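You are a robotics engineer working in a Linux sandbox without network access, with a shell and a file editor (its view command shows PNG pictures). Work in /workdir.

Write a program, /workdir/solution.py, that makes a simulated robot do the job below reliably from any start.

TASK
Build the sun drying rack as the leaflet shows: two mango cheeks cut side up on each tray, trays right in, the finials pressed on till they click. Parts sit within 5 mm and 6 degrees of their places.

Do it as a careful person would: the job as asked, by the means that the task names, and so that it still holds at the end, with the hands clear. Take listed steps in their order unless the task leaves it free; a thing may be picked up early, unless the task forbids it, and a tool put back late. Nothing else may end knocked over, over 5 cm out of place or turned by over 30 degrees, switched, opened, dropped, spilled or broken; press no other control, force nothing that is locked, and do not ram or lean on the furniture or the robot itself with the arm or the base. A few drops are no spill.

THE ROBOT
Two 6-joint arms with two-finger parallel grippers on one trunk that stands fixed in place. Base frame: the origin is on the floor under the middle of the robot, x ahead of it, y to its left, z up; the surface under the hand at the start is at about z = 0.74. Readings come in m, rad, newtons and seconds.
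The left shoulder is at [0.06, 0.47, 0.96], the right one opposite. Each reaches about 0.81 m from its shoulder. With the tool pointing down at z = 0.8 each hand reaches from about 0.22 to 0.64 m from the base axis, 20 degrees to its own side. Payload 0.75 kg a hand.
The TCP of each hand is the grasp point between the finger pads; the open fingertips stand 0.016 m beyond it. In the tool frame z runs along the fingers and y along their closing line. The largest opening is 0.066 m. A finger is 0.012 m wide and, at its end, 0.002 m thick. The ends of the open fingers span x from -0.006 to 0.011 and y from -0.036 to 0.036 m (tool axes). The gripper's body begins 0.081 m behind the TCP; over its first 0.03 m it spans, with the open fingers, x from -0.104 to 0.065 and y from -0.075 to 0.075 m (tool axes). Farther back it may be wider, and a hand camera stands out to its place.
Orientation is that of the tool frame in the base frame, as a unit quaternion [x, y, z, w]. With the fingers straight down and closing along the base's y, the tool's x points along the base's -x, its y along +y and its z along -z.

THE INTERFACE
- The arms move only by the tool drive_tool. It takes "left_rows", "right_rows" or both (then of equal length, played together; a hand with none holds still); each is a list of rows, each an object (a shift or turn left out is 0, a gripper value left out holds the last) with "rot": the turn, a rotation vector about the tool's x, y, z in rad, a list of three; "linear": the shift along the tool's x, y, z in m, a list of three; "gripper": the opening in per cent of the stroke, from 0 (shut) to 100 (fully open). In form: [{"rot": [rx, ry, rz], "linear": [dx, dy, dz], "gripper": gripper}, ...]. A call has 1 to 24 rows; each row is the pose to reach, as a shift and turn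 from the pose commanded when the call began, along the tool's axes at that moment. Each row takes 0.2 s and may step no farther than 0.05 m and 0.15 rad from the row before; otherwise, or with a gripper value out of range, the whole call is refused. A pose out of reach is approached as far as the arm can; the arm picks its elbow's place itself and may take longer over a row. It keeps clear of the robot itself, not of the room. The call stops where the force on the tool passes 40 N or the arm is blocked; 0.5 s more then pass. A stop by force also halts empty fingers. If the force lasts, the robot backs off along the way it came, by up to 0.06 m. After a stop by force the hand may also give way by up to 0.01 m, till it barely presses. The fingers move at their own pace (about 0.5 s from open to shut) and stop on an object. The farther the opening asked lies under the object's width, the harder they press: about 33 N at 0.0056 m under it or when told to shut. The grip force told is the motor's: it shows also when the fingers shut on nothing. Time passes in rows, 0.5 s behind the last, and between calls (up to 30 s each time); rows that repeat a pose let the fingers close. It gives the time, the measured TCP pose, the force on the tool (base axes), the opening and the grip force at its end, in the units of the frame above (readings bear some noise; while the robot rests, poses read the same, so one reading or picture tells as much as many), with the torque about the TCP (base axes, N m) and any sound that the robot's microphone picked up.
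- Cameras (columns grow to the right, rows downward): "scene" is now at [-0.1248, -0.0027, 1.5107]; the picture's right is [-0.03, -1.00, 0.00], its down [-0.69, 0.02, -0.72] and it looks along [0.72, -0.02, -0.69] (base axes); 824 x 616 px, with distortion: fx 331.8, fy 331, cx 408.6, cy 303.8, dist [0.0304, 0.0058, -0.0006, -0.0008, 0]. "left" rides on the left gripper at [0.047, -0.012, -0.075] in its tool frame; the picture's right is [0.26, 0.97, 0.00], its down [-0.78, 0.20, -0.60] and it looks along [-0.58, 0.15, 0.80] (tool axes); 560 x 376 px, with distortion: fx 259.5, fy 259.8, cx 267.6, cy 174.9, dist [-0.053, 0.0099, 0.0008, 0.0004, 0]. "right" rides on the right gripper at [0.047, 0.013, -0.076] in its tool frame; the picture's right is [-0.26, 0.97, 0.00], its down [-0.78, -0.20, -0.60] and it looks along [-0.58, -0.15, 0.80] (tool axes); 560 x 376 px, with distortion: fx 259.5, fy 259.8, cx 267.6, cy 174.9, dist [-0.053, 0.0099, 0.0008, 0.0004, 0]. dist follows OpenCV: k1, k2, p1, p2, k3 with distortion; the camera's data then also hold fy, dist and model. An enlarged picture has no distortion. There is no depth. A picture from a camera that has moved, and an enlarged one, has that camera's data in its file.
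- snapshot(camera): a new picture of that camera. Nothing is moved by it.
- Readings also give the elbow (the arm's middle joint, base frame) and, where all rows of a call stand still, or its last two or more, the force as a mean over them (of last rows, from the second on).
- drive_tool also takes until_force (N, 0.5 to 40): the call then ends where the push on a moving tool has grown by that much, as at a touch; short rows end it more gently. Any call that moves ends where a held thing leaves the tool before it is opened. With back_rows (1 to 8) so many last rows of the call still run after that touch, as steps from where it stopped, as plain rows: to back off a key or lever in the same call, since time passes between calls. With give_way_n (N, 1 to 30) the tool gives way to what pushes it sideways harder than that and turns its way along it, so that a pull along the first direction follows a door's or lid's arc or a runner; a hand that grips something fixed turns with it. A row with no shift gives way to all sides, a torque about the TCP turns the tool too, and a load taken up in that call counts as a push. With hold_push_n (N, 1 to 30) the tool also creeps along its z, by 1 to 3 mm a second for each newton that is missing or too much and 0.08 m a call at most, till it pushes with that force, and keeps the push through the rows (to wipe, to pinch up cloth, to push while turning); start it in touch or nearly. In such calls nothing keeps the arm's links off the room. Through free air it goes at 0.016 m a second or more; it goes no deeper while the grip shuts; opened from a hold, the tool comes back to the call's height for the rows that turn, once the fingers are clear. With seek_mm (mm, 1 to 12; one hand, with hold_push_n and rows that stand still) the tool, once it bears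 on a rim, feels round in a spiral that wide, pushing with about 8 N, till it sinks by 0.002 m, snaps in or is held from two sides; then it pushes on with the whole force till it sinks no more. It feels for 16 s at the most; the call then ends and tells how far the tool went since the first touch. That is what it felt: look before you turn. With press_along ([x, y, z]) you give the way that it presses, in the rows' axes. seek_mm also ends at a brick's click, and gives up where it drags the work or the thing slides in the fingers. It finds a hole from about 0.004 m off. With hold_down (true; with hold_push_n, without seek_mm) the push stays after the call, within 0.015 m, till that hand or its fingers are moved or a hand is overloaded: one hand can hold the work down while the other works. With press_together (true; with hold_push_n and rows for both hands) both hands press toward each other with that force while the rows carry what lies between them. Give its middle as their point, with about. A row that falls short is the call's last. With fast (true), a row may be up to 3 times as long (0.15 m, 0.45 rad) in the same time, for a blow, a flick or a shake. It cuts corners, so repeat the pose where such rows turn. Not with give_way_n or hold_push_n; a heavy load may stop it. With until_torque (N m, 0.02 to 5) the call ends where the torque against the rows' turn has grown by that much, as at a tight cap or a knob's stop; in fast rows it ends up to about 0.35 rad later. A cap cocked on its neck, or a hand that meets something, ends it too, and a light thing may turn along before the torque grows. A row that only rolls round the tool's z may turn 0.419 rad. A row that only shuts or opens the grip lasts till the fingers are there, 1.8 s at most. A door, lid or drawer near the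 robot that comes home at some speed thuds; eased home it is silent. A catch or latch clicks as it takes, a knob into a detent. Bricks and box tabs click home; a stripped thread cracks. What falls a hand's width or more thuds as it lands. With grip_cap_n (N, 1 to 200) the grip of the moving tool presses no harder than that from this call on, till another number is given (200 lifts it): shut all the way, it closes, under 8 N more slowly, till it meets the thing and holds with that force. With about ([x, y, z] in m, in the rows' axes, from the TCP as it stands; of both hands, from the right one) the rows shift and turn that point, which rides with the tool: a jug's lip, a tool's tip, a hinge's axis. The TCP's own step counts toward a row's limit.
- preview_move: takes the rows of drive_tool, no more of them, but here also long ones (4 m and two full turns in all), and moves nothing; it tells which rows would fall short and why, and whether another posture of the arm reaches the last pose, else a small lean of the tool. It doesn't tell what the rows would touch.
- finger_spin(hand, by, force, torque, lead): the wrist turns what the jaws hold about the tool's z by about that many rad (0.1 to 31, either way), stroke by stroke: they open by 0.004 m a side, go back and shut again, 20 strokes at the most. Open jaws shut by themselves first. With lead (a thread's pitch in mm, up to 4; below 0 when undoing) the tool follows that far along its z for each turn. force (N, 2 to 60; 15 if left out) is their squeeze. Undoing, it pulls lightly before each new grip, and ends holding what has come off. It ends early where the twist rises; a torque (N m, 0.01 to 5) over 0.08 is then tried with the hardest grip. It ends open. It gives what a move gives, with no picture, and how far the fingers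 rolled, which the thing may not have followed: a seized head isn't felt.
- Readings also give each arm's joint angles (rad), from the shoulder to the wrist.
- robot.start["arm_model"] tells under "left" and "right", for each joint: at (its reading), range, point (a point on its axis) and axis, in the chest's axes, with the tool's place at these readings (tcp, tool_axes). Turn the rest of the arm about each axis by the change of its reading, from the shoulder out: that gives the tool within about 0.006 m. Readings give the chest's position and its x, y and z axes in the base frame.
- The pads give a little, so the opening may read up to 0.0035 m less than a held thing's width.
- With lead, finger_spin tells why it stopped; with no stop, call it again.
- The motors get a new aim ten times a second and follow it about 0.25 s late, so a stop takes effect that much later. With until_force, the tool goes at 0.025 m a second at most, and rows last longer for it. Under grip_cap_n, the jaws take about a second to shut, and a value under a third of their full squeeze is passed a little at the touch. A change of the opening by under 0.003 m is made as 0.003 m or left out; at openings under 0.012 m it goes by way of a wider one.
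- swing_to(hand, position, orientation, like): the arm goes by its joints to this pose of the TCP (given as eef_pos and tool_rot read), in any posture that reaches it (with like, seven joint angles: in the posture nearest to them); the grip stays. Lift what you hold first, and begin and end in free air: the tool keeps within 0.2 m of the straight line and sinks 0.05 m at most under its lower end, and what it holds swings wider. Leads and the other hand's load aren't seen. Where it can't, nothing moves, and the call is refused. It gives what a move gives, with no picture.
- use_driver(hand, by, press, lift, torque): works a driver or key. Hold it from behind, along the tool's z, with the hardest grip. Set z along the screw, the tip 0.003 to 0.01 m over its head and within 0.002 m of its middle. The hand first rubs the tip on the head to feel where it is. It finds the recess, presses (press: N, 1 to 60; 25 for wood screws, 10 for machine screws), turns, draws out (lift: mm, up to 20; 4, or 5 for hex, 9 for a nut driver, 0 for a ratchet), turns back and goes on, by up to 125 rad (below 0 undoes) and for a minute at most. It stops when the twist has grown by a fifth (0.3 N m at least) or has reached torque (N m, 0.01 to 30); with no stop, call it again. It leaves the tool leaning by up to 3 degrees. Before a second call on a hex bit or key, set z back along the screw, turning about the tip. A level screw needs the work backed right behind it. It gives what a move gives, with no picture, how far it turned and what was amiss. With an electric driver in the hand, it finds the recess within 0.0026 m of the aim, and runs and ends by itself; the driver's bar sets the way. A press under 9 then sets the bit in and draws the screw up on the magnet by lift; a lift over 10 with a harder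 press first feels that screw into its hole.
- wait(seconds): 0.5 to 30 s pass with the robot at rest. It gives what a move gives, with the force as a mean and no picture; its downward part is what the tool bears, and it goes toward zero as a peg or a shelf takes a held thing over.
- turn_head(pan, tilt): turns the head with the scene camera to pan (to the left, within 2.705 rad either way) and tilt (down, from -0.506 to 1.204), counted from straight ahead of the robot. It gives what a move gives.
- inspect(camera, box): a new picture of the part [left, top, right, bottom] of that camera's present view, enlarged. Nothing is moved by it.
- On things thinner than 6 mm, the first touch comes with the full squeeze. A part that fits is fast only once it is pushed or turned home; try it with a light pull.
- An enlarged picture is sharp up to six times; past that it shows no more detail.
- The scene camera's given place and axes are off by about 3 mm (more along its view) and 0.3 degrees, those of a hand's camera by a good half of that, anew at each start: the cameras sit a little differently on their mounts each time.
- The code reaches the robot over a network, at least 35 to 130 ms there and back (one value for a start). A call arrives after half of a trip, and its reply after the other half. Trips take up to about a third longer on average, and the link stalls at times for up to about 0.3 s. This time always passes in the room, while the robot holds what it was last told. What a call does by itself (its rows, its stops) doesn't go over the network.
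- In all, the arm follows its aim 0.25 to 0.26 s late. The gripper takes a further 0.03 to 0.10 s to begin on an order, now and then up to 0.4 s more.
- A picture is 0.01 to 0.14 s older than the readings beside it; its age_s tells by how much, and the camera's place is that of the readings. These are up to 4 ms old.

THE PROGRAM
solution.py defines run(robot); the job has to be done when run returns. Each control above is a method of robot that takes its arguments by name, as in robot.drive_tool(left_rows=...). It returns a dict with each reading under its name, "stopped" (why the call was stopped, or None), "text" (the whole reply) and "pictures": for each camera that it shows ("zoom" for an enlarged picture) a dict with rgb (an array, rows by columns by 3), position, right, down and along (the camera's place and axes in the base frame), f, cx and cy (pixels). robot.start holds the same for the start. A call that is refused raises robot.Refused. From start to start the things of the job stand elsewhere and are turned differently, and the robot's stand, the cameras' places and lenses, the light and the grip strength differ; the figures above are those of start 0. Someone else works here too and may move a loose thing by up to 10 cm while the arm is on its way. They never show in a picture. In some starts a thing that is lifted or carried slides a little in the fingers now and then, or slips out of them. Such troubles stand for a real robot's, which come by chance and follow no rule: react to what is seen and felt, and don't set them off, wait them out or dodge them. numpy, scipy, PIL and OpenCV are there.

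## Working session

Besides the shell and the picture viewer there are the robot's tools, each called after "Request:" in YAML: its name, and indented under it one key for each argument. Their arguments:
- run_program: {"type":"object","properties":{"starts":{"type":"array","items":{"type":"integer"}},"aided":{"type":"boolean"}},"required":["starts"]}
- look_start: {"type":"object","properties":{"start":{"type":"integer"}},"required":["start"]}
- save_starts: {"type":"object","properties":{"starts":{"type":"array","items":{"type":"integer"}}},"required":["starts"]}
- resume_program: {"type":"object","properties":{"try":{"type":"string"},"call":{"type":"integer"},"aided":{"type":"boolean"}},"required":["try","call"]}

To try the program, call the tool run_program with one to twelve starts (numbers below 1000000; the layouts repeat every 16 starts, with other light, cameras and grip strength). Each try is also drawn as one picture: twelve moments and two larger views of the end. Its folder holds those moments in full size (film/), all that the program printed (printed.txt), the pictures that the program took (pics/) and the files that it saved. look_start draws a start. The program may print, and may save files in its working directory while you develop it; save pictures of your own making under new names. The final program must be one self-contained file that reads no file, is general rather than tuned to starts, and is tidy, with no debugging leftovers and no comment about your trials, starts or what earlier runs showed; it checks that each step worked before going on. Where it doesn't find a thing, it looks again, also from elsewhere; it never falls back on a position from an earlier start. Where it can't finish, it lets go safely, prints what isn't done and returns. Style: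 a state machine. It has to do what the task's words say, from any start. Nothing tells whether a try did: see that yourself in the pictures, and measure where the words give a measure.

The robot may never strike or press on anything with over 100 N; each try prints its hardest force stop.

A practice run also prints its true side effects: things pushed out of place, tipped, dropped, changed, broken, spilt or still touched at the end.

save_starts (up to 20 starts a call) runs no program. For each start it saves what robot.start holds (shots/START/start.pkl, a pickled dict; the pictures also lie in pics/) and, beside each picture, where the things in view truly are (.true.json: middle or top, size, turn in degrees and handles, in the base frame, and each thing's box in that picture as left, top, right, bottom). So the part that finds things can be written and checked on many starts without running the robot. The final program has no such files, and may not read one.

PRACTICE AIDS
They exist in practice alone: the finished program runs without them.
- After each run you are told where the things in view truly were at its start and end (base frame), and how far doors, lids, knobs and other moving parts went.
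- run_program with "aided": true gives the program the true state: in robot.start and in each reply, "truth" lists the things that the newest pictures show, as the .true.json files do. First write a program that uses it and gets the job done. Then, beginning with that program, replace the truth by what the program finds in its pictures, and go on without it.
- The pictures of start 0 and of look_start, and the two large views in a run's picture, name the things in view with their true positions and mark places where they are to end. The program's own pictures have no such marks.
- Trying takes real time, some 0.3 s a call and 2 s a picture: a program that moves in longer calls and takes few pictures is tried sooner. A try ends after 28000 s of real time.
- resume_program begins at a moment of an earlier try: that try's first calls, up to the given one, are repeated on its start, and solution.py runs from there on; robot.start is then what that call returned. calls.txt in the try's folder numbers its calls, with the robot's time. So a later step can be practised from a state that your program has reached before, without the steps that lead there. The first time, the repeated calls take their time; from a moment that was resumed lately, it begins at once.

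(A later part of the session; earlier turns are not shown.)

```bash
cd /workdir && cat src/a_geom.py src/b_parts.py
```

```text
"""Builds the sun drying rack with two arms, guided by the two hand cameras."""
import cv2
import numpy as np
from scipy.optimize import least_squares
from scipy.spatial.transform import Rotation

# ---------------------------------------------------------------- geometry

EX, EY, EZ = np.eye(3)
norm = np.linalg.norm
rad = np.radians


def rx(a):
    c, s = np.cos(a), np.sin(a)
    return np.array([[1, 0, 0], [0, c, -s], [0, s, c]])


def ry(a):
    c, s = np.cos(a), np.sin(a)
    return np.array([[c, 0, s], [0, 1, 0], [-s, 0, c]])


def rz(a):
    c, s = np.cos(a), np.sin(a)
    return np.array([[c, -s, 0], [s, c, 0], [0, 0, 1]])


def pose(R=np.eye(3), p=(0, 0, 0)):
    T = np.eye(4)
    T[:3, :3], T[:3, 3] = R, p
    return T


def shift(x=0.0, y=0.0, z=0.0):
    return pose(p=(x, y, z))


def planar(x, y, z, yaw=0.0):
    return pose(rz(yaw), (x, y, z))


def inv(T):
    return pose(T[:3, :3].T, -T[:3, :3].T @ T[:3, 3])


def apply(T, points):
    return np.asarray(points) @ T[:3, :3].T + T[:3, 3]


def twist(v):
    """The pose that shifts by v[:3] and turns by the rotation vector v[3:]."""
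    return pose(cv2.Rodrigues(np.array(v[3:], float))[0], v[:3])


def untwist(T):
    return np.r_[T[:3, 3], Rotation.from_matrix(T[:3, :3]).as_rotvec()]


def between(A, B, part):
    return A @ twist(untwist(inv(A) @ B) * part)


def yaw_of(T):
    return np.arctan2(T[1, 0], T[0, 0])


def tilt_of(T):
    return np.arccos(np.clip(T[2, 2], -1, 1))


def wrap(angle, period=2 * np.pi):
    return (angle + period / 2) % period - period / 2


def fingers(yaw=0.0, lean=0.0, spin=0.0):
    """Tool orientation (degrees): straight down, leaning towards the heading yaw, rolled by spin."""
    return rz(rad(yaw)) @ ry(np.pi - rad(lean)) @ rz(rad(spin))


# ---------------------------------------------------------------- the arms' build

UPPER_ARM, ELBOW_KINK, FOREARM, HAND = 0.30594, 0.1974, 0.300, 0.1998
SIDE = {"left": 1, "right": -1}
JOINT_LOW = np.array([-2.9, -1.7, 0.38, -2.9, -1.7, -2.95])
JOINT_HIGH = np.array([2.9, 1.15, 2.9, 2.9, 2.1, 2.95])


def shoulder(hand):
    return np.array([0.06, 0.47 * SIDE[hand], 0.96])


def chain(hand, q):
    """The tool pose, and a point on and the direction of each joint's axis."""
    base = rz(q[0])
    fore = base @ ry(q[1] + q[2])
    top = shoulder(hand)
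    elbow = top + base @ ry(q[1] + ELBOW_KINK)[:, 2] * UPPER_ARM
    wrist = elbow + fore[:, 2] * FOREARM
    rolled = fore @ rz(q[3])
    R = rolled @ ry(q[4]) @ rz(q[5])
    points = np.array([top, top, elbow, wrist, wrist, wrist])
    axes = np.array([EZ, base[:, 1], base[:, 1], fore[:, 2], rolled[:, 1], R[:, 2]])
    return pose(R, wrist + R[:, 2] * HAND), points, axes


def forward(hand, q):
    return chain(hand, q)[0]


def jacobian(hand, q):
    """Shift and turn of the tool (base axes) for each joint's motion."""
    T, points, axes = chain(hand, q)
    return np.c_[np.cross(axes, T[:3, 3] - points), axes].T


def inverse(hand, T):
    """The elbow-up joint angles for a tool pose, or None where it is out of range."""
    w = T[:3, 3] - T[:3, 2] * HAND - shoulder(hand)
    cos = (w @ w - UPPER_ARM ** 2 - FOREARM ** 2) / (2 * UPPER_ARM * FOREARM)
    if abs(cos) >= 1:
        return None
    bend, heading = np.arccos(cos), np.arctan2(w[1], w[0])
    lift = np.arctan2(np.hypot(w[0], w[1]), w[2]) - np.arctan2(FOREARM * np.sin(bend), UPPER_ARM + FOREARM * cos)
    M = (rz(heading) @ ry(lift + bend)).T @ T[:3, :3]
    q = np.array([heading, lift - ELBOW_KINK, bend + ELBOW_KINK, np.arctan2(M[1, 2], M[0, 2]),
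                  np.arccos(np.clip(M[2, 2], -1, 1)), np.arctan2(M[2, 1], -M[2, 0])])
    return q if np.all((q > JOINT_LOW) & (q < JOINT_HIGH)) else None


def joints_in(reply, hand):
    j, mirror = reply[hand + "_joint angles"], -SIDE[hand]
    return np.array([mirror * j[0], j[1], j[3], mirror * j[4], j[5], mirror * j[6]])


def tool_in(reply, hand):
    return pose(Rotation.from_quat(reply[hand + "_tool_rot"]).as_matrix(), reply[hand + "_eef_pos"])


# ---------------------------------------------------------------- the kit's parts

# Colours as log(red / green) and log(green / blue), against the white mat.
WOOD, CANE, BRASS, FLESH = (0.33, 0.30), (0.18, 0.37), (0.24, 0.74), (0.015, 0.34)
RED, NET, GREY = (0.72, 0.02), (-0.39, 0.26), (0.0, 0.0)


class Shape:
    """A part's solid boxes and its edges, as points with a tangent, two face normals and a rounding."""

    STEP = 0.004

    def __init__(self, colour, boxes=(), cores=(), rods=(), rims=()):
        """boxes and cores: (x0, x1, y0, y1, z0, z1[, rounding]) in mm, cores without edges;
        rods: (x, y, radius, z0, z1, colour); rims: (x, y, z, half x, half y, up, out, rounding)."""
        solid = [b[:6] for b in (*boxes, *cores)]
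        solid += [(x - .8 * r, x + .8 * r, y - .8 * r, y + .8 * r, a, b) for x, y, r, a, b, _ in rods]
        solid = np.array(solid, float).reshape(-1, 6) / 1000
        self.low, self.high = solid[:, 0::2], solid[:, 1::2]
        rows = []
        for low, high, box in zip(self.low, self.high, boxes):
            rows += [(*row, False, colour) for row in self.box_edges(low, high, sum(box[6:]) / 1000)]
        for x, y, r, a, b, paint in rods:
            for z in np.arange(a + r / 3 + .5, b - r / 3, 1.5):
                rows += [(np.array([x, y, z]) / 1000, s * EZ, 0 * EZ, 0 * EZ, r / 1000, False, paint) for s in (1, -1)]
        for x, y, z, a, b, up, out, r in rims:
            for t in np.linspace(0, 2 * np.pi, max(20, int(a + b)), endpoint=False):
                side = np.array([b * np.cos(t), a * np.sin(t), 0])
                side *= out / norm(side)
                point = np.array([x + a * np.cos(t), y + b * np.sin(t), z]) - r * (side + up * EZ)
                rows.append((point / 1000, np.cross(EZ, side), up * EZ, side, r / 1000, up > 0 and r == 0, colour))
        self.points, self.tangent, self.face1, self.face2, self.rounding, self.marked, self.colour = (
            np.array(column) for column in zip(*rows))
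        self.balls = np.c_[self.points[::1 + len(rows) // 120], np.full(len(rows[::1 + len(rows) // 120]), 0.002)]
        self.middle = (self.low.min(0) + self.high.max(0)) / 2
        self.reach = norm(self.high.max(0) - self.middle)

    def box_edges(self, low, high, rounding):
        for axis in range(3):
            j, k = (a for a in range(3) if a != axis)
            length = high[axis] - low[axis] - 0.003
            count = max(1, round(length / self.STEP))
            for sj, sk in ((1, 1), (1, -1), (-1, 1), (-1, -1)):
                a, b = sj * np.eye(3)[j], sk * np.eye(3)[k]
                for t in (np.arange(count) + 0.5) / count:
                    point = np.where(a + b > 0, high, low)
                    point[axis] += 0.0015 + t * length
                    if not (self.holds(point + 3e-4 * (a - b)) or self.holds(point + 3e-4 * (b - a))):
                        yield point - rounding * (a + b), np.eye(3)[axis], a, b, rounding

    def holds(self, point):
        return np.any(np.all((point > self.low) & (point < self.high), 1))

    def distance(self, centres, radii, within):
        """The least distance from the balls to the solid, if that is under within."""
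        near = norm(centres - self.middle, axis=1) - radii - self.reach < within
        if not near.any():
            return within
        out = np.maximum(self.low - centres[near, None], centres[near, None] - self.high)
        return (norm(np.maximum(out, 0), axis=2) + np.minimum(out.max(2), 0) - radii[near, None]).min()

    def outline(self, eye):
        """Edge points as seen from eye, their outward directions, which show, and which are mere creases."""
        view = eye - self.points
        view /= norm(view, axis=1)[:, None]
        f1, f2 = (view * self.face1).sum(1), (view * self.face2).sum(1)
        out = np.cross(self.tangent, view)
        length = norm(out, axis=1)
        out /= np.maximum(length, 1e-9)[:, None]
        out[(out * (self.face1 + self.face2)).sum(1) < 0] *= -1
        crease = (f1 > 0) & (f2 > 0)
        out[crease] = np.where(self.marked[:, None], self.face2, (self.face1 + self.face2) * 0.707)[crease]
        rod = ~self.face1.any(1)
        shows = (length > 0.2) & (rod | np.where(self.marked, f1 > 0.15, np.maximum(f1, f2) > 0.03))
        return self.points + out * self.rounding[:, None], out, shows, crease & ~self.marked

    def hides(self, points, eye):
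        way = eye - points
        length = norm(way, axis=1)[:, None]
        way = np.where(np.abs(way) < 1e-9, 1e-9, way) / length
        a = (self.low + 3e-4 - points[:, None]) / way[:, None]
        b = (self.high - 3e-4 - points[:, None]) / way[:, None]
        enter, leave = np.minimum(a, b).max(2), np.maximum(a, b).min(2)
        return ((leave > np.maximum(enter, 0) + 0.0015) & (enter < length)).any(1)


def make_shapes():
    corners = [(x, y) for x in (-46, 46) for y in (-65, 65)]
    ladder = [(x - 8, x + 8, -7, 7, 16, 163, 1) for x in (-46, 46)] + [(-38, 38, -7, 7, 145.5, 163, 1)]
    for z in (27, 73, 119):
        ladder += [(-38, 38, -7, 7, z - 7.5, z + 8.4, 1), (-48, 48, -17, -7, z - 7.3, z)]
    roof = [(-60, 60, -78, -52, 0, 9), (-60, 60, 52, 78, 0, 9), (-60, -46, -52, 52, 0, 9), (46, 60, -52, 52, 0, 9),
            (-7.5, 7.5, -52, 52, 0, 9), (-6.5, 6.5, -24, 24, 9, 30, 2)]
    tray = [(-37, 62, -57, -53, 0, 10), (-37, 62, 53, 57, 0, 10), (65.5, 69.5, -53, 53, 0, 10),
            (-37, -31, -53, 53, 0, 10), (-31, 65.5, -1.6, 1.6, 0, 8), (-45.4, -37, -65, 65, 0, 13, 1),
            (-69.5, -45.4, -10, 10, 0, 18, 2)]
    return {
        "base": Shape(WOOD, [(-66, 66, -88, 88, 0, 22)], rims=[(x, y, 22, 5.6, 5.6, 1, -1, 0) for x, y in corners]),
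        "holder": Shape(GREY, [(-62, 62, -20, 16, 0, 15.5)]),
        "ladder": Shape(WOOD, ladder, rods=[(x, 0, 3.7, 163, 185, BRASS) for x in (-46, 46)]),
        "roof": Shape(WOOD, roof, [(-60, 60, -78, 78, 0, 4)], rims=[(x, y, 9, 4.7, 4.7, 1, -1, 0) for x, y in corners]),
        "tray": Shape(CANE, tray, [(-37, 69, -56, 56, 0, 3), (62, 69, -55, 55, 0, 10)]),
        "cheek": Shape(FLESH, cores=[(-35, 35, -8, 8, 12, 21), (-27, 27, -15, 15, 7, 21), (-14, 14, -20, 20, 12, 21),
                                     (-14, 14, -8, 8, 0, 7)],
                       rims=[(0, 0, 22, 36.6, 20.7, 1, 1, 0)]),
        "finial": Shape(RED, cores=[(-7, 7, -7, 7, 16, 19)], rods=[(0, 0, 9.8, 0, 16, RED)],
                        rims=[(0, 0, 20, 9.8, 9.8, 1, 1, 6), (0, 0, 0, 9.8, 9.8, -1, 1, 1)]),
        "mat": Shape(GREY, [(-240.6, 78, -438.5, 440, -8, 0)]),
    }


SHAPES = make_shapes()
MAT_Z = 0.748


class Part:
    def __init__(self, kind, T):
        self.kind, self.shape, self.T = kind, SHAPES[kind], T

    @property
    def at(self):
        return self.T[:3, 3]
```

```bash
cd /workdir && cat src/c_vision.py src/d_arm.py
```

```text
# ---------------------------------------------------------------- seeing

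MOUNT = {"left": twist([0.0468, -0.0127, -0.0750, -0.5445, -0.4185, 1.265]),
         "right": twist([0.0460, 0.0122, -0.0757, -0.450, -0.582, 1.760])}
FINGER = np.array([(x, y, z) for xs, ys, z in (((-0.004, 0.008), (0.0, 0.002), 0.016),
                                               ((-0.024, 0.027), (0.003, 0.021), -0.046),
                                               ((-0.020, 0.025), (0.005, 0.024), -0.075)) for x in xs for y in ys])
MAP_CORNER, MAP_SIZE, MAP_STEP = np.array([0.22, -0.56]), (260, 520), 0.002
# The turns to try, and layers of: colour, height over the mat, coloured patches and the border round them (mm).
PATTERNS = {
    "base": (np.arange(-6, 7, 2), [(WOOD, 3, [(-70, 76, -91, 91)], 8), (WOOD, 22, [(-76, 68, -91, 91)], 8)]),
    "ladder": (np.arange(-4, 5, 2), [(BRASS, 176, [(-51, -41, -4, 4), (41, 51, -4, 4)], 14),
                                     (WOOD, 156, [(-56, 56, -8, 8)], 16)]),
    "roof": (np.arange(-90, 90, 4), [(NET, 6, [(-46, -8, -52, 52), (8, 46, -52, 52)], 12)]),
    "tray": (np.arange(-180, 180, 4), [(CANE, 8, [(-37, 69, -57, 57), (-45, -37, -65, 65), (-69, -45, -10, 10)], 14)]),
}


class View:
    """One picture with its lens, the camera's pose T and a mask of what the robot itself covers."""

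    def __init__(self, picture, T, white=None):
        self.rgb = picture["rgb"]
        self.height, self.width = self.rgb.shape[:2]
        self.focal = np.array([picture["f"], picture.get("fy", picture["f"])])
        self.centre = np.array([picture["cx"], picture["cy"]]) - 0.5
        self.distortion = np.array(picture.get("dist", [0] * 5), float)
        self.T = T
        self.covered = np.zeros((self.height, self.width), np.uint8)
        self.light = cv2.GaussianBlur(self.rgb.astype(np.float32), (0, 0), 0.7) + 16
        self.white = np.zeros(3)
        self.white = self.own_white() if white is None else white

    def colours(self, light=None):
        """Brightness, red over green and green over blue, as logarithms against the mat's white."""
        c = np.log(self.light if light is None else light)
        return np.stack([c.mean(-1), c[..., 0] - c[..., 1], c[..., 1] - c[..., 2]], -1) - self.white

    def own_white(self):
        c = self.colours().reshape(-1, 3)[::7]
        plain = c[np.abs(c[:, 1:]).max(1) < 0.25]
        return np.median(plain[plain[:, 0] > np.percentile(plain[:, 0], 90) - 0.3], 0)

    def pixels(self, X):
        depth = np.maximum(X[..., 2], 1e-3)
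        x, y = X[..., 0] / depth, X[..., 1] / depth
        r = np.minimum(x * x + y * y, 3.0)
        k1, k2, p1, p2, _ = self.distortion
        gain = 1 + k1 * r + k2 * r * r
        bent = [x * gain + 2 * p1 * x * y + p2 * (r + 2 * x * x), y * gain + p1 * (r + 2 * y * y) + 2 * p2 * x * y]
        return np.stack(bent, -1) * self.focal + self.centre

    def project(self, points):
        return self.pixels(apply(inv(self.T), points))

    def sees(self, points, margin=3):
        X = apply(inv(self.T), points)
        uv = self.pixels(X)
        inside = ((X[:, 2] > 0.02) & (norm(X[:, :2], axis=1) < 1.7 * X[:, 2]) & (uv > margin).all(1)
                  & (uv < np.array([self.width, self.height]) - 1 - margin).all(1))
        inside[inside] = self.covered[uv[inside, 1].astype(int), uv[inside, 0].astype(int)] == 0
        return inside

    def on_level(self, uv, z):
        plain = ((np.asarray(uv, float) - self.centre) / self.focal).reshape(-1, 1, 2)
        plain = cv2.undistortPoints(plain, np.eye(3), self.distortion).reshape(-1, 2)
        rays = np.c_[plain, np.ones(len(plain))] @ self.T[:3, :3].T
        return self.T[:3, 3] + rays * ((z - self.T[2, 3]) / np.minimum(rays[:, 2], -1e-3))[:, None]

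    def cover(self, corners, margin=0.002):
        """Masks the convex body with these corners."""
        a, b = np.triu_indices(len(corners), 1)
        points = corners[a] + np.linspace(0, 1, 9)[:, None, None] * (corners[b] - corners[a])
        X = apply(inv(self.T), points.reshape(-1, 3))
        X = (X[:, None] + margin * np.array([EX, -EX, EY, -EY])).reshape(-1, 3)
        X = X[(X[:, 2] > 0.006) & (norm(X[:, :2], axis=1) < 1.73 * X[:, 2])]
        if len(X) > 2:
            cv2.fillConvexPoly(self.covered, cv2.convexHull(self.pixels(X).astype(np.int32)), 1)

    def cover_fingers(self, tool, opening, margin=0.002):
        for side in (1, -1):
            self.cover(apply(tool, (FINGER + EY * opening / 2) * [1, side, 1]), margin)


def like(colour, colours):
    """How much each pixel looks like the colour, from 0 to 1."""
    colour = np.asarray(colour)
    size = np.maximum(norm(colour, axis=-1), 1e-3)
    along = (colours[..., 1:] * colour).sum(-1) / size
    across = np.sqrt(np.maximum((colours[..., 1:] ** 2).sum(-1) - along ** 2, 0))
    return np.clip(along / size * 3 - 0.7, 0, 1) * np.exp(-(across / (0.06 + 0.28 * size)) ** 4)


class Edges:
    """The edge points of the parts that show in a view, each with the nearby picture edges that may be it."""

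    def __init__(self, view, parts, scene, reach):
        eye = view.T[:3, 3]
        found = []
        for index, part in enumerate(parts):
            points, out, shows, crease = part.shape.outline(apply(inv(part.T), eye))
            world = apply(part.T, points)
            keep = np.flatnonzero(shows & view.sees(world))
            turn = part.T[:3, :3].T
            found.append((world[keep], part.shape.tangent[keep] @ turn, out[keep] @ turn, crease[keep],
                          part.shape.colour[keep], np.full(len(keep), index)))
        columns = [np.concatenate(c) for c in zip(*found)]
        for part in scene:
            back = inv(part.T)
            clear = ~part.shape.hides(apply(back, columns[0]), apply(back, eye))
            columns = [c[clear] for c in columns]
        self.points, tangent, out, self.crease, colour, self.part = columns
        self.uv = view.project(self.points)
        along = view.project(self.points + tangent * 1e-4) - self.uv
        along /= norm(along, axis=1)[:, None] + 1e-12
        normal = np.c_[-along[:, 1], along[:, 0]]
        normal[((view.project(self.points + out * 1e-4) - self.uv) * normal).sum(1) < 0] *= -1
        self.slope = np.stack([((view.project(self.points + e * 1e-5) - self.uv) * normal).sum(1) * 1e5
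                               for e in np.eye(3)], 1)
        self.offsets, self.merit = self.search(view, along, normal, colour, reach)

    def search(self, view, along, normal, colour, reach):
        if not len(self.uv):
            return np.zeros((0, 4)), np.zeros((0, 4))
        steps = np.arange(-np.ceil(reach) - 2.5, np.ceil(reach) + 2.6, 0.5)
        line = self.uv[:, None] + steps[:, None] * normal[:, None]
        light = sum(cv2.remap(view.light, (line + s * along[:, None]).astype(np.float32), None, cv2.INTER_LINEAR,
                              borderMode=cv2.BORDER_REPLICATE) for s in (-1.5, 0, 1.5)) / 3
        profile = view.colours(light)
        change = light[:, 5:-3] - light[:, 3:-5]
        change = np.sqrt(change.mean(2) ** 2 + 4 * change.var(2))
        before, here, after = change[:, :-2], change[:, 1:-1], change[:, 2:]
        alike = like(colour[:, None], profile)
        inner, outer = alike[:, 1:-9], alike[:, 9:-1]
        plain = ~colour.any(1)
        inner[plain] = 0.5 * (norm(profile[plain, 1:-9, 1:], axis=2) < 0.12)
        outer[plain] = 0.5 * (norm(profile[plain, 9:-1, 1:], axis=2) < 0.12)
        strength = np.clip(here / light[:, 5:-5].mean(2) / 0.1 - 0.2, 0, 1) * (here >= before) * (here > after)
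        merit = strength * inner * np.where(self.crease[:, None], 0.15 * outer, 1 - 0.7 * outer)
        offsets = steps[5:-5] + 0.25 * (before - after) / np.minimum(before - 2 * here + after, -1e-6)
        best = np.argsort(-merit, 1)[:, :4]
        return np.take_along_axis(offsets, best, 1), np.take_along_axis(merit, best, 1)

    def motion(self, T):
        """How the points move across their edges, in pixels, as a body at T is twisted."""
        slope = self.slope @ T[:3, :3]
        return np.c_[slope, np.cross(apply(inv(T), self.points), slope)]


def fit(views, scene, free, camera=(0.0015, 0.005), reach=6, used=None, shared=0):
    """Moves the cameras and the free parts till the parts' edges lie on the pictures' edges.

    free maps each part to the spread of its pose's six twists, camera gives each camera's spread in place and angle,
    shared the covariance that the cameras have in common; only the used parts' edges count.
    Returns, for each part, how many of its edge points show and the share of them that was found."""
    used = list(scene if used is None else used)
    bodies = list(free) + list(views)
    spread = np.concatenate([*free.values(), *[np.repeat(camera, 3)] * len(views)]) + 1e-7
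    prior = np.diag(spread ** 2)
    prior[6 * len(free):, 6 * len(free):] += shared
    prior = np.linalg.inv(prior)
    start = [body.T for body in bodies]
    for blur in (reach / 2, reach / 4 + 0.3, 0.8):
        edges = [Edges(view, used, scene, 2.2 * blur + 0.5) for view in views]
        blocks = []
        for i, (view, e) in enumerate(zip(views, edges)):
            J = np.zeros((len(e.part), len(spread)))
            J[:, 6 * (len(free) + i):][:, :6] = -e.motion(view.T)
            for k, part in enumerate(free):
                own = e.part == used.index(part)
                J[own, 6 * k:6 * k + 6] = e.motion(part.T)[own]
            blocks.append(J)
        J = np.concatenate(blocks)
        offsets, merit, owner, crease = (np.concatenate([getattr(e, name) for e in edges])
                                         for name in ("offsets", "merit", "part", "crease"))
        moved = np.concatenate([untwist(inv(T) @ body.T) for T, body in zip(start, bodies)])
        step = np.zeros(len(spread))
        for width in blur * np.array([1, 1, 0.85, 0.7, 0.7, 0.6, 0.6]):
            match = merit * np.exp(-0.5 * ((offsets - (J @ step)[:, None]) / width) ** 2)
            match /= match.sum(1, keepdims=True) + 0.25
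            weight = 0.5 / max(width, 0.7) ** 2
            information = weight * J.T @ (J * match.sum(1)[:, None])
            step = np.linalg.solve(information + prior, weight * J.T @ (match * offsets).sum(1) - prior @ moved)
        for k, body in enumerate(bodies):
            body.T = body.T @ twist(step[6 * k:6 * k + 6])
    for k, body in enumerate(bodies):
        body.information = information[6 * k:6 * k + 6, 6 * k:6 * k + 6]
    hit = (np.minimum(merit / 0.25, 1) * (np.abs(offsets - (J @ step)[:, None]) < 1.0)).max(1)
    return {part: (int(own.sum()), hit[own].sum() / max(own.sum(), 1))
            for part, own in ((p, (owner == i) & ~crease) for i, p in enumerate(used))}


def spots(view):
    """The finials and the cheeks' cut faces that show whole, as (kind, x, y, yaw)."""
    found, c = [], view.colours()
    red = (c[..., 1] > 0.42) & (c[..., 2] < 0.17)
    flesh = (np.abs(c[..., 1]) < 0.08) & (c[..., 2] > 0.12) & (c[..., 0] > -0.55)
    for kind, mask, z, least, most in (("finial", red, 0.010, 200, 1300), ("cheek", flesh, 0.022, 1500, 3600)):
        mask = cv2.morphologyEx(mask.astype(np.uint8), cv2.MORPH_OPEN, np.ones((3, 3)))
        for contour in cv2.findContours(mask, cv2.RETR_EXTERNAL, cv2.CHAIN_APPROX_NONE)[0]:
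            hull = cv2.convexHull(contour)
            outline = view.on_level(contour[:, 0], MAT_Z + z)
            if cv2.contourArea(contour) < max(25, 0.8 * cv2.contourArea(hull)) or not view.sees(outline, 1.5).all():
                continue
            m = cv2.moments((view.on_level(hull[:, 0], MAT_Z + z)[:, :2] * 1000).astype(np.float32))
            if least < m["m00"] < most:
                place = np.array([m["m10"] / m["m00"] / 1000, m["m01"] / m["m00"] / 1000, MAT_Z + z])
                if np.all(np.abs((place[:2] - MAP_CORNER) / MAP_STEP / MAP_SIZE - 0.5) < 0.5):
                    found.append((kind, place, 0.5 * np.arctan2(2 * m["mu11"], m["mu20"] - m["mu02"])))
    return found


def overhead(views, colour, z):
    """A map from above of where the level z has the colour in most views."""
    x, y = np.meshgrid(*(np.arange(n) * MAP_STEP + c for n, c in zip(MAP_SIZE, MAP_CORNER)), indexing="ij")
    points = np.c_[x.ravel(), y.ravel(), np.full(x.size, z)]
    total, count = np.zeros(x.shape), np.zeros(x.shape)
    for view in views:
        alike = np.exp(-(norm(view.colours()[..., 1:] - colour, axis=2) / (0.3 * norm(colour))) ** 4).astype(np.float32)
        uv = view.project(points).reshape(*x.shape, 2).astype(np.float32)
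        rays = view.T[:3, 3] - points
        weight = (view.sees(points) * (rays[:, 2] / norm(rays, axis=1) ** 2) ** 2).reshape(x.shape)
        total += weight * cv2.remap(alike, uv, None, cv2.INTER_LINEAR)
        count += weight
    return (total / (count + 0.1)).astype(np.float32)


def search(views, kind, most):
    """The likeliest poses of a large part, best first, from its pattern of colour seen from above."""
    turns, layers = PATTERNS[kind]
    u, v = np.meshgrid(*[np.arange(-60, 61) * MAP_STEP * 1000] * 2, indexing="ij")
    scores = np.zeros((len(turns), *MAP_SIZE), np.float32)
    for colour, z, patches, border in layers:
        picture = overhead(views, colour, MAT_Z + z / 1000)
        for score, yaw in zip(scores, rad(turns)):
            x, y = u * np.cos(yaw) + v * np.sin(yaw), v * np.cos(yaw) - u * np.sin(yaw)
            away = np.min([np.max([a - x, x - b, c - y, y - d], 0) for a, b, c, d in patches], 0)
            inside, around = away < 0, (away > 1) & (away < border)
            score += cv2.filter2D(picture, -1, inside / inside.sum() - around / around.sum()) / len(layers)
    foot = 0.002 if kind == "ladder" else 0
    best, which = np.max(scores, 0), np.argmax(scores, 0)
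    found = []
    for _ in range(most):
        i, j = np.unravel_index(best.argmax(), best.shape)
        if best[i, j] > 0.12:
            found.append(planar(*(MAP_CORNER + np.array([i, j]) * MAP_STEP), MAT_Z + foot, rad(turns[which[i, j]])))
        cv2.circle(best, (int(j), int(i)), int((0.03 if kind == "ladder" else 0.08) / MAP_STEP), -1, -1)
    return found


# ---------------------------------------------------------------- moving

STROKE = 0.066
# How far each joint rests from its aim after moving up, and after moving down.
USUAL_LAG = np.array([[-0.002, -0.007, -0.007, -0.001, 0.001, -0.001], [0.003, 0.024, 0.006, 0.001, 0.005, 0.001]])
# The spread of the joints' zero errors, and of the camera's place and turn on its mount.
ERROR_SPREAD = np.array([0.02, 0.015, 0.015, 0.04, 0.04, 0.04, 0.002, 0.002, 0.002, 0.004, 0.004, 0.004])


class Trouble(Exception):
    """A step did not go as planned."""


def finger_balls():
    balls = []
    for back in (1, 6, 12, 19, 27, 36, 47, 60, 78):
        r, half = min(1 + 0.135 * back, 11), min(6 + 0.31 * back, 24)
        balls += [(2 + x, r, 16 - back, r + 0.5) for x in np.linspace(r * 0.7 - half, half - r * 0.7, 3)]
    return np.array(balls) / 1000


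FINGER_BALLS = finger_balls()
BODY_BALLS = np.array([(x, y, -98, 19) for x in (-7, 7) for y in np.linspace(-59, 59, 6)]
                      + [(52, 0, -80, 19), (-45, 0, -125, 18), (-82, 0, -117, 31), (0, 0, -140, 36),
                         (0, 0, -195, 48)]) / 1000


def hand_balls(opening):
    finger = FINGER_BALLS + [0, opening / 2, 0, 0]
    return np.r_[finger, finger * [1, -1, 1, 1], BODY_BALLS]


def placed(T, balls):
    return np.c_[apply(T, balls[:, :3]), balls[:, 3]]


class Arm:
    """One arm: its readings, its calibration, what it holds, and moves that allow for the joints' friction."""

    def __init__(self, robot, hand):
        self.robot, self.hand = robot, hand
        self.errors = np.zeros(12)
        self.bias = np.eye(4)
        self.sightings = []
        self.white = None
        self.lens = dict(robot.start["pictures"][hand], rgb=np.zeros_like(robot.start["pictures"][hand]["rgb"]))
        self.held, self.grip, self.width = None, None, 0.0
        self.lag, self.drift, self.heading = USUAL_LAG.copy(), np.zeros(6), np.zeros(6)
        self.read(robot.start)
        self.aim = tool_in(robot.start, hand)
        self.goal = self.q

    def read(self, reply):
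        self.reply = reply
        self.opening = reply[self.hand + "_opening"]
        self.q = joints_in(reply, self.hand)
        gap = tool_in(reply, self.hand)[:3, 3] - forward(self.hand, self.q)[:3, 3]
        J = jacobian(self.hand, self.q)[:3, :3]
        self.q[:3] += 0.5 * np.linalg.solve(J.T @ J + 0.003 * np.eye(3), J.T @ gap)
        self.carry_along()

    def carry_along(self):
        if self.held:
            self.held.T = self.tool() @ self.grip

    def tool(self, q=None):
        return self.bias @ forward(self.hand, (self.q if q is None else q) + self.errors[:6])

    def joints_for(self, T):
        q = inverse(self.hand, inv(self.bias) @ T)
        return None if q is None else q - self.errors[:6]

    def mount(self):
        return twist(self.errors[6:]) @ MOUNT[self.hand]

    def camera_by(self, errors, q):
        return forward(self.hand, q + errors[:6]) @ twist(errors[6:]) @ MOUNT[self.hand]

    def balls(self, q=None, opening=None):
        T, points, _ = chain(self.hand, (self.q if q is None else q) + self.errors[:6])
        forearm = points[3] + np.linspace(0.15, 1, 6)[:, None] * (points[2] - points[3])
        return np.r_[placed(self.bias @ T, hand_balls(self.opening if opening is None else opening)),
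                     np.c_[forearm, np.full(6, 0.04)]]

    # -- calibration

    def learn(self, view):
        """Keeps a located camera pose for the calibration."""
        doubt = np.linalg.inv(view.information + np.eye(6)) + np.diag(np.repeat([0.0007, 0.0025], 3) ** 2)
        self.sightings.append((view.q, view.T, np.linalg.cholesky(np.linalg.inv(doubt)).T))

    def sway(self, q):
        """How each of the errors twists the camera."""
        camera, tool = self.camera_by(self.errors, q), forward(self.hand, q + self.errors[:6])
        J = np.c_[jacobian(self.hand, q + self.errors[:6]), np.kron(np.eye(2), tool[:3, :3])]
        J[:3] += np.cross(J[3:].T, camera[:3, 3] - tool[:3, 3]).T
        return np.kron(np.eye(2), camera[:3, :3].T) @ J

    def calibrate(self):
        information, pull = np.diag(ERROR_SPREAD ** -2), -self.errors / ERROR_SPREAD ** 2
        for q, T, weight in self.sightings:
            J, miss = weight @ self.sway(q), weight @ untwist(inv(self.camera_by(self.errors, q)) @ T)
            trust = 1 / (1 + miss @ miss / 16)
            information, pull = information + trust * J.T @ J, pull + trust * J.T @ miss
        self.errors = self.errors + np.linalg.solve(information, pull)

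    # -- motion

    def command(self, aims, opening=None, **options):
        """Sends commanded tool poses, in as many calls as they need."""
        poses, last = [], self.aim
        for aim in aims:
            step = untwist(inv(last) @ aim)
            count = int(max(norm(step[:3]) / 0.047, norm(step[3:]) / 0.143)) + 1
            poses += [between(last, aim, (k + 1) / count) for k in range(count)]
            last = aim
        for first in range(0, len(poses), 24):
            steps = [untwist(inv(self.aim) @ T) for T in poses[first:first + 24]]
            rows = [{"linear": s[:3].tolist(), "rot": s[3:].tolist()} for s in steps]
            if opening is not None:
                rows[0]["gripper"] = float(np.clip(100 * opening / STROKE, 0, 100))
            reply = self.robot.drive_tool(**{self.hand + "_rows": rows}, **options)
            self.aim = poses[first:first + 24][-1]
            self.read(reply)
            if reply["stopped"] or "out of reach" in reply["text"]:
                self.aim, self.goal, self.heading = tool_in(reply, self.hand), self.q, np.zeros(6)
                raise Trouble(f"the {self.hand} arm was stopped: {reply['stopped'] or 'out of reach'}")

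    def expected_lag(self, q):
        lag = self.lag.copy()
        lag[1, 1] += 0.025 * (np.sin(q[1] + ELBOW_KINK) - 0.6)
        return lag.mean(0) + self.heading * (lag[0] - lag[1]) / 2 + self.drift

    def follow(self, path, opening=None, free=True, **options):
        """Goes through joint angles, one to a row. In free air it learns the lag from where it ends."""
        aims = []
        for q in path:
            self.heading = np.clip(self.heading + (q - self.goal) / 0.0008, -1, 1)
            self.goal = q
            aims.append(forward(self.hand, q - self.expected_lag(q)))
        self.command(aims, opening, **options)
        if free:
            miss = np.clip(self.q - self.goal, -0.02, 0.02)
            self.drift += miss * [0.35, 0.1, 0.25, 0.5, 0.5, 0.5]
            for side, sign in enumerate((1, -1)):
                self.lag[side] += miss * [0.15, 0.6, 0.2, 0, 0, 0] * (self.heading * sign > 0.9)

    def paced(self, corners, speed):
        """Rows along a chain of joint angles that start and end gently; speed in m/s."""
        corners = np.array(corners)
        tools = [forward(self.hand, q) for q in corners]
        steps = [untwist(inv(a) @ b) for a, b in zip(tools, tools[1:])]
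        lengths = [max(norm(s[:3]), norm(s[3:]) * 0.3, np.abs(d).max() * 0.15, 1e-6)
                   for s, d in zip(steps, np.diff(corners, axis=0))]
        marks = np.r_[0, np.cumsum(lengths)]
        count = int(marks[-1] / speed / 0.2 * 1.3) + 2
        t = np.arange(1, count + 1) / count
        eased = 0.35 * t + 0.65 * t * t * (3 - 2 * t)
        return np.stack([np.interp(eased * marks[-1], marks, joint) for joint in corners.T], 1)

    def line(self, start, end, about=np.eye(4)):
        """Joint angles along a straight move of the frame about (in the tool), or None if out of reach."""
        a, b = start @ about, end @ about
        step = untwist(inv(a) @ b)
        count = int(max(norm(step[:3]) / 0.012, norm(step[3:]) / 0.06)) + 1
        path = [self.joints_for(between(a, b, k / count) @ inv(about)) for k in range(count + 1)]
        if any(q is None for q in path) or np.abs(np.diff(path, axis=0)).max() > 0.6:
            return None
        return path

    def slide(self, T, speed=0.06, **options):
        """Moves the tool straight to T."""
        path = self.line(self.tool(self.goal), T)
        if path is None:
            raise Trouble(f"the {self.hand} arm can't reach")
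        self.follow(self.paced(path, speed), **options)

    def miss(self, T, about=np.eye(4)):
        step = untwist(inv(T @ about) @ self.tool() @ about)
        return max(norm(step[:3]), 0.06 * norm(step[3:]))

    def settle(self, T, within=0.0013, about=np.eye(4), tries=3):
        """Nudges the joints till the frame about (in the tool) is where it is with the tool at T."""
        q = self.joints_for(T)
        if q is None:
            raise Trouble(f"the {self.hand} arm can't reach")
        for _ in range(tries):
            if self.miss(T, about) < within:
                break
            off = q - self.q
            self.heading = np.where(np.abs(off) > [0.0012, 0.002, 0.003, 0.003, 0.003, 0.003], np.sign(off), self.heading)
            self.goal = q
            self.follow([q])

    def set_fingers(self, opening, force=None):
        self.command([self.aim], opening, **({} if force is None else {"grip_cap_n": force}))
```

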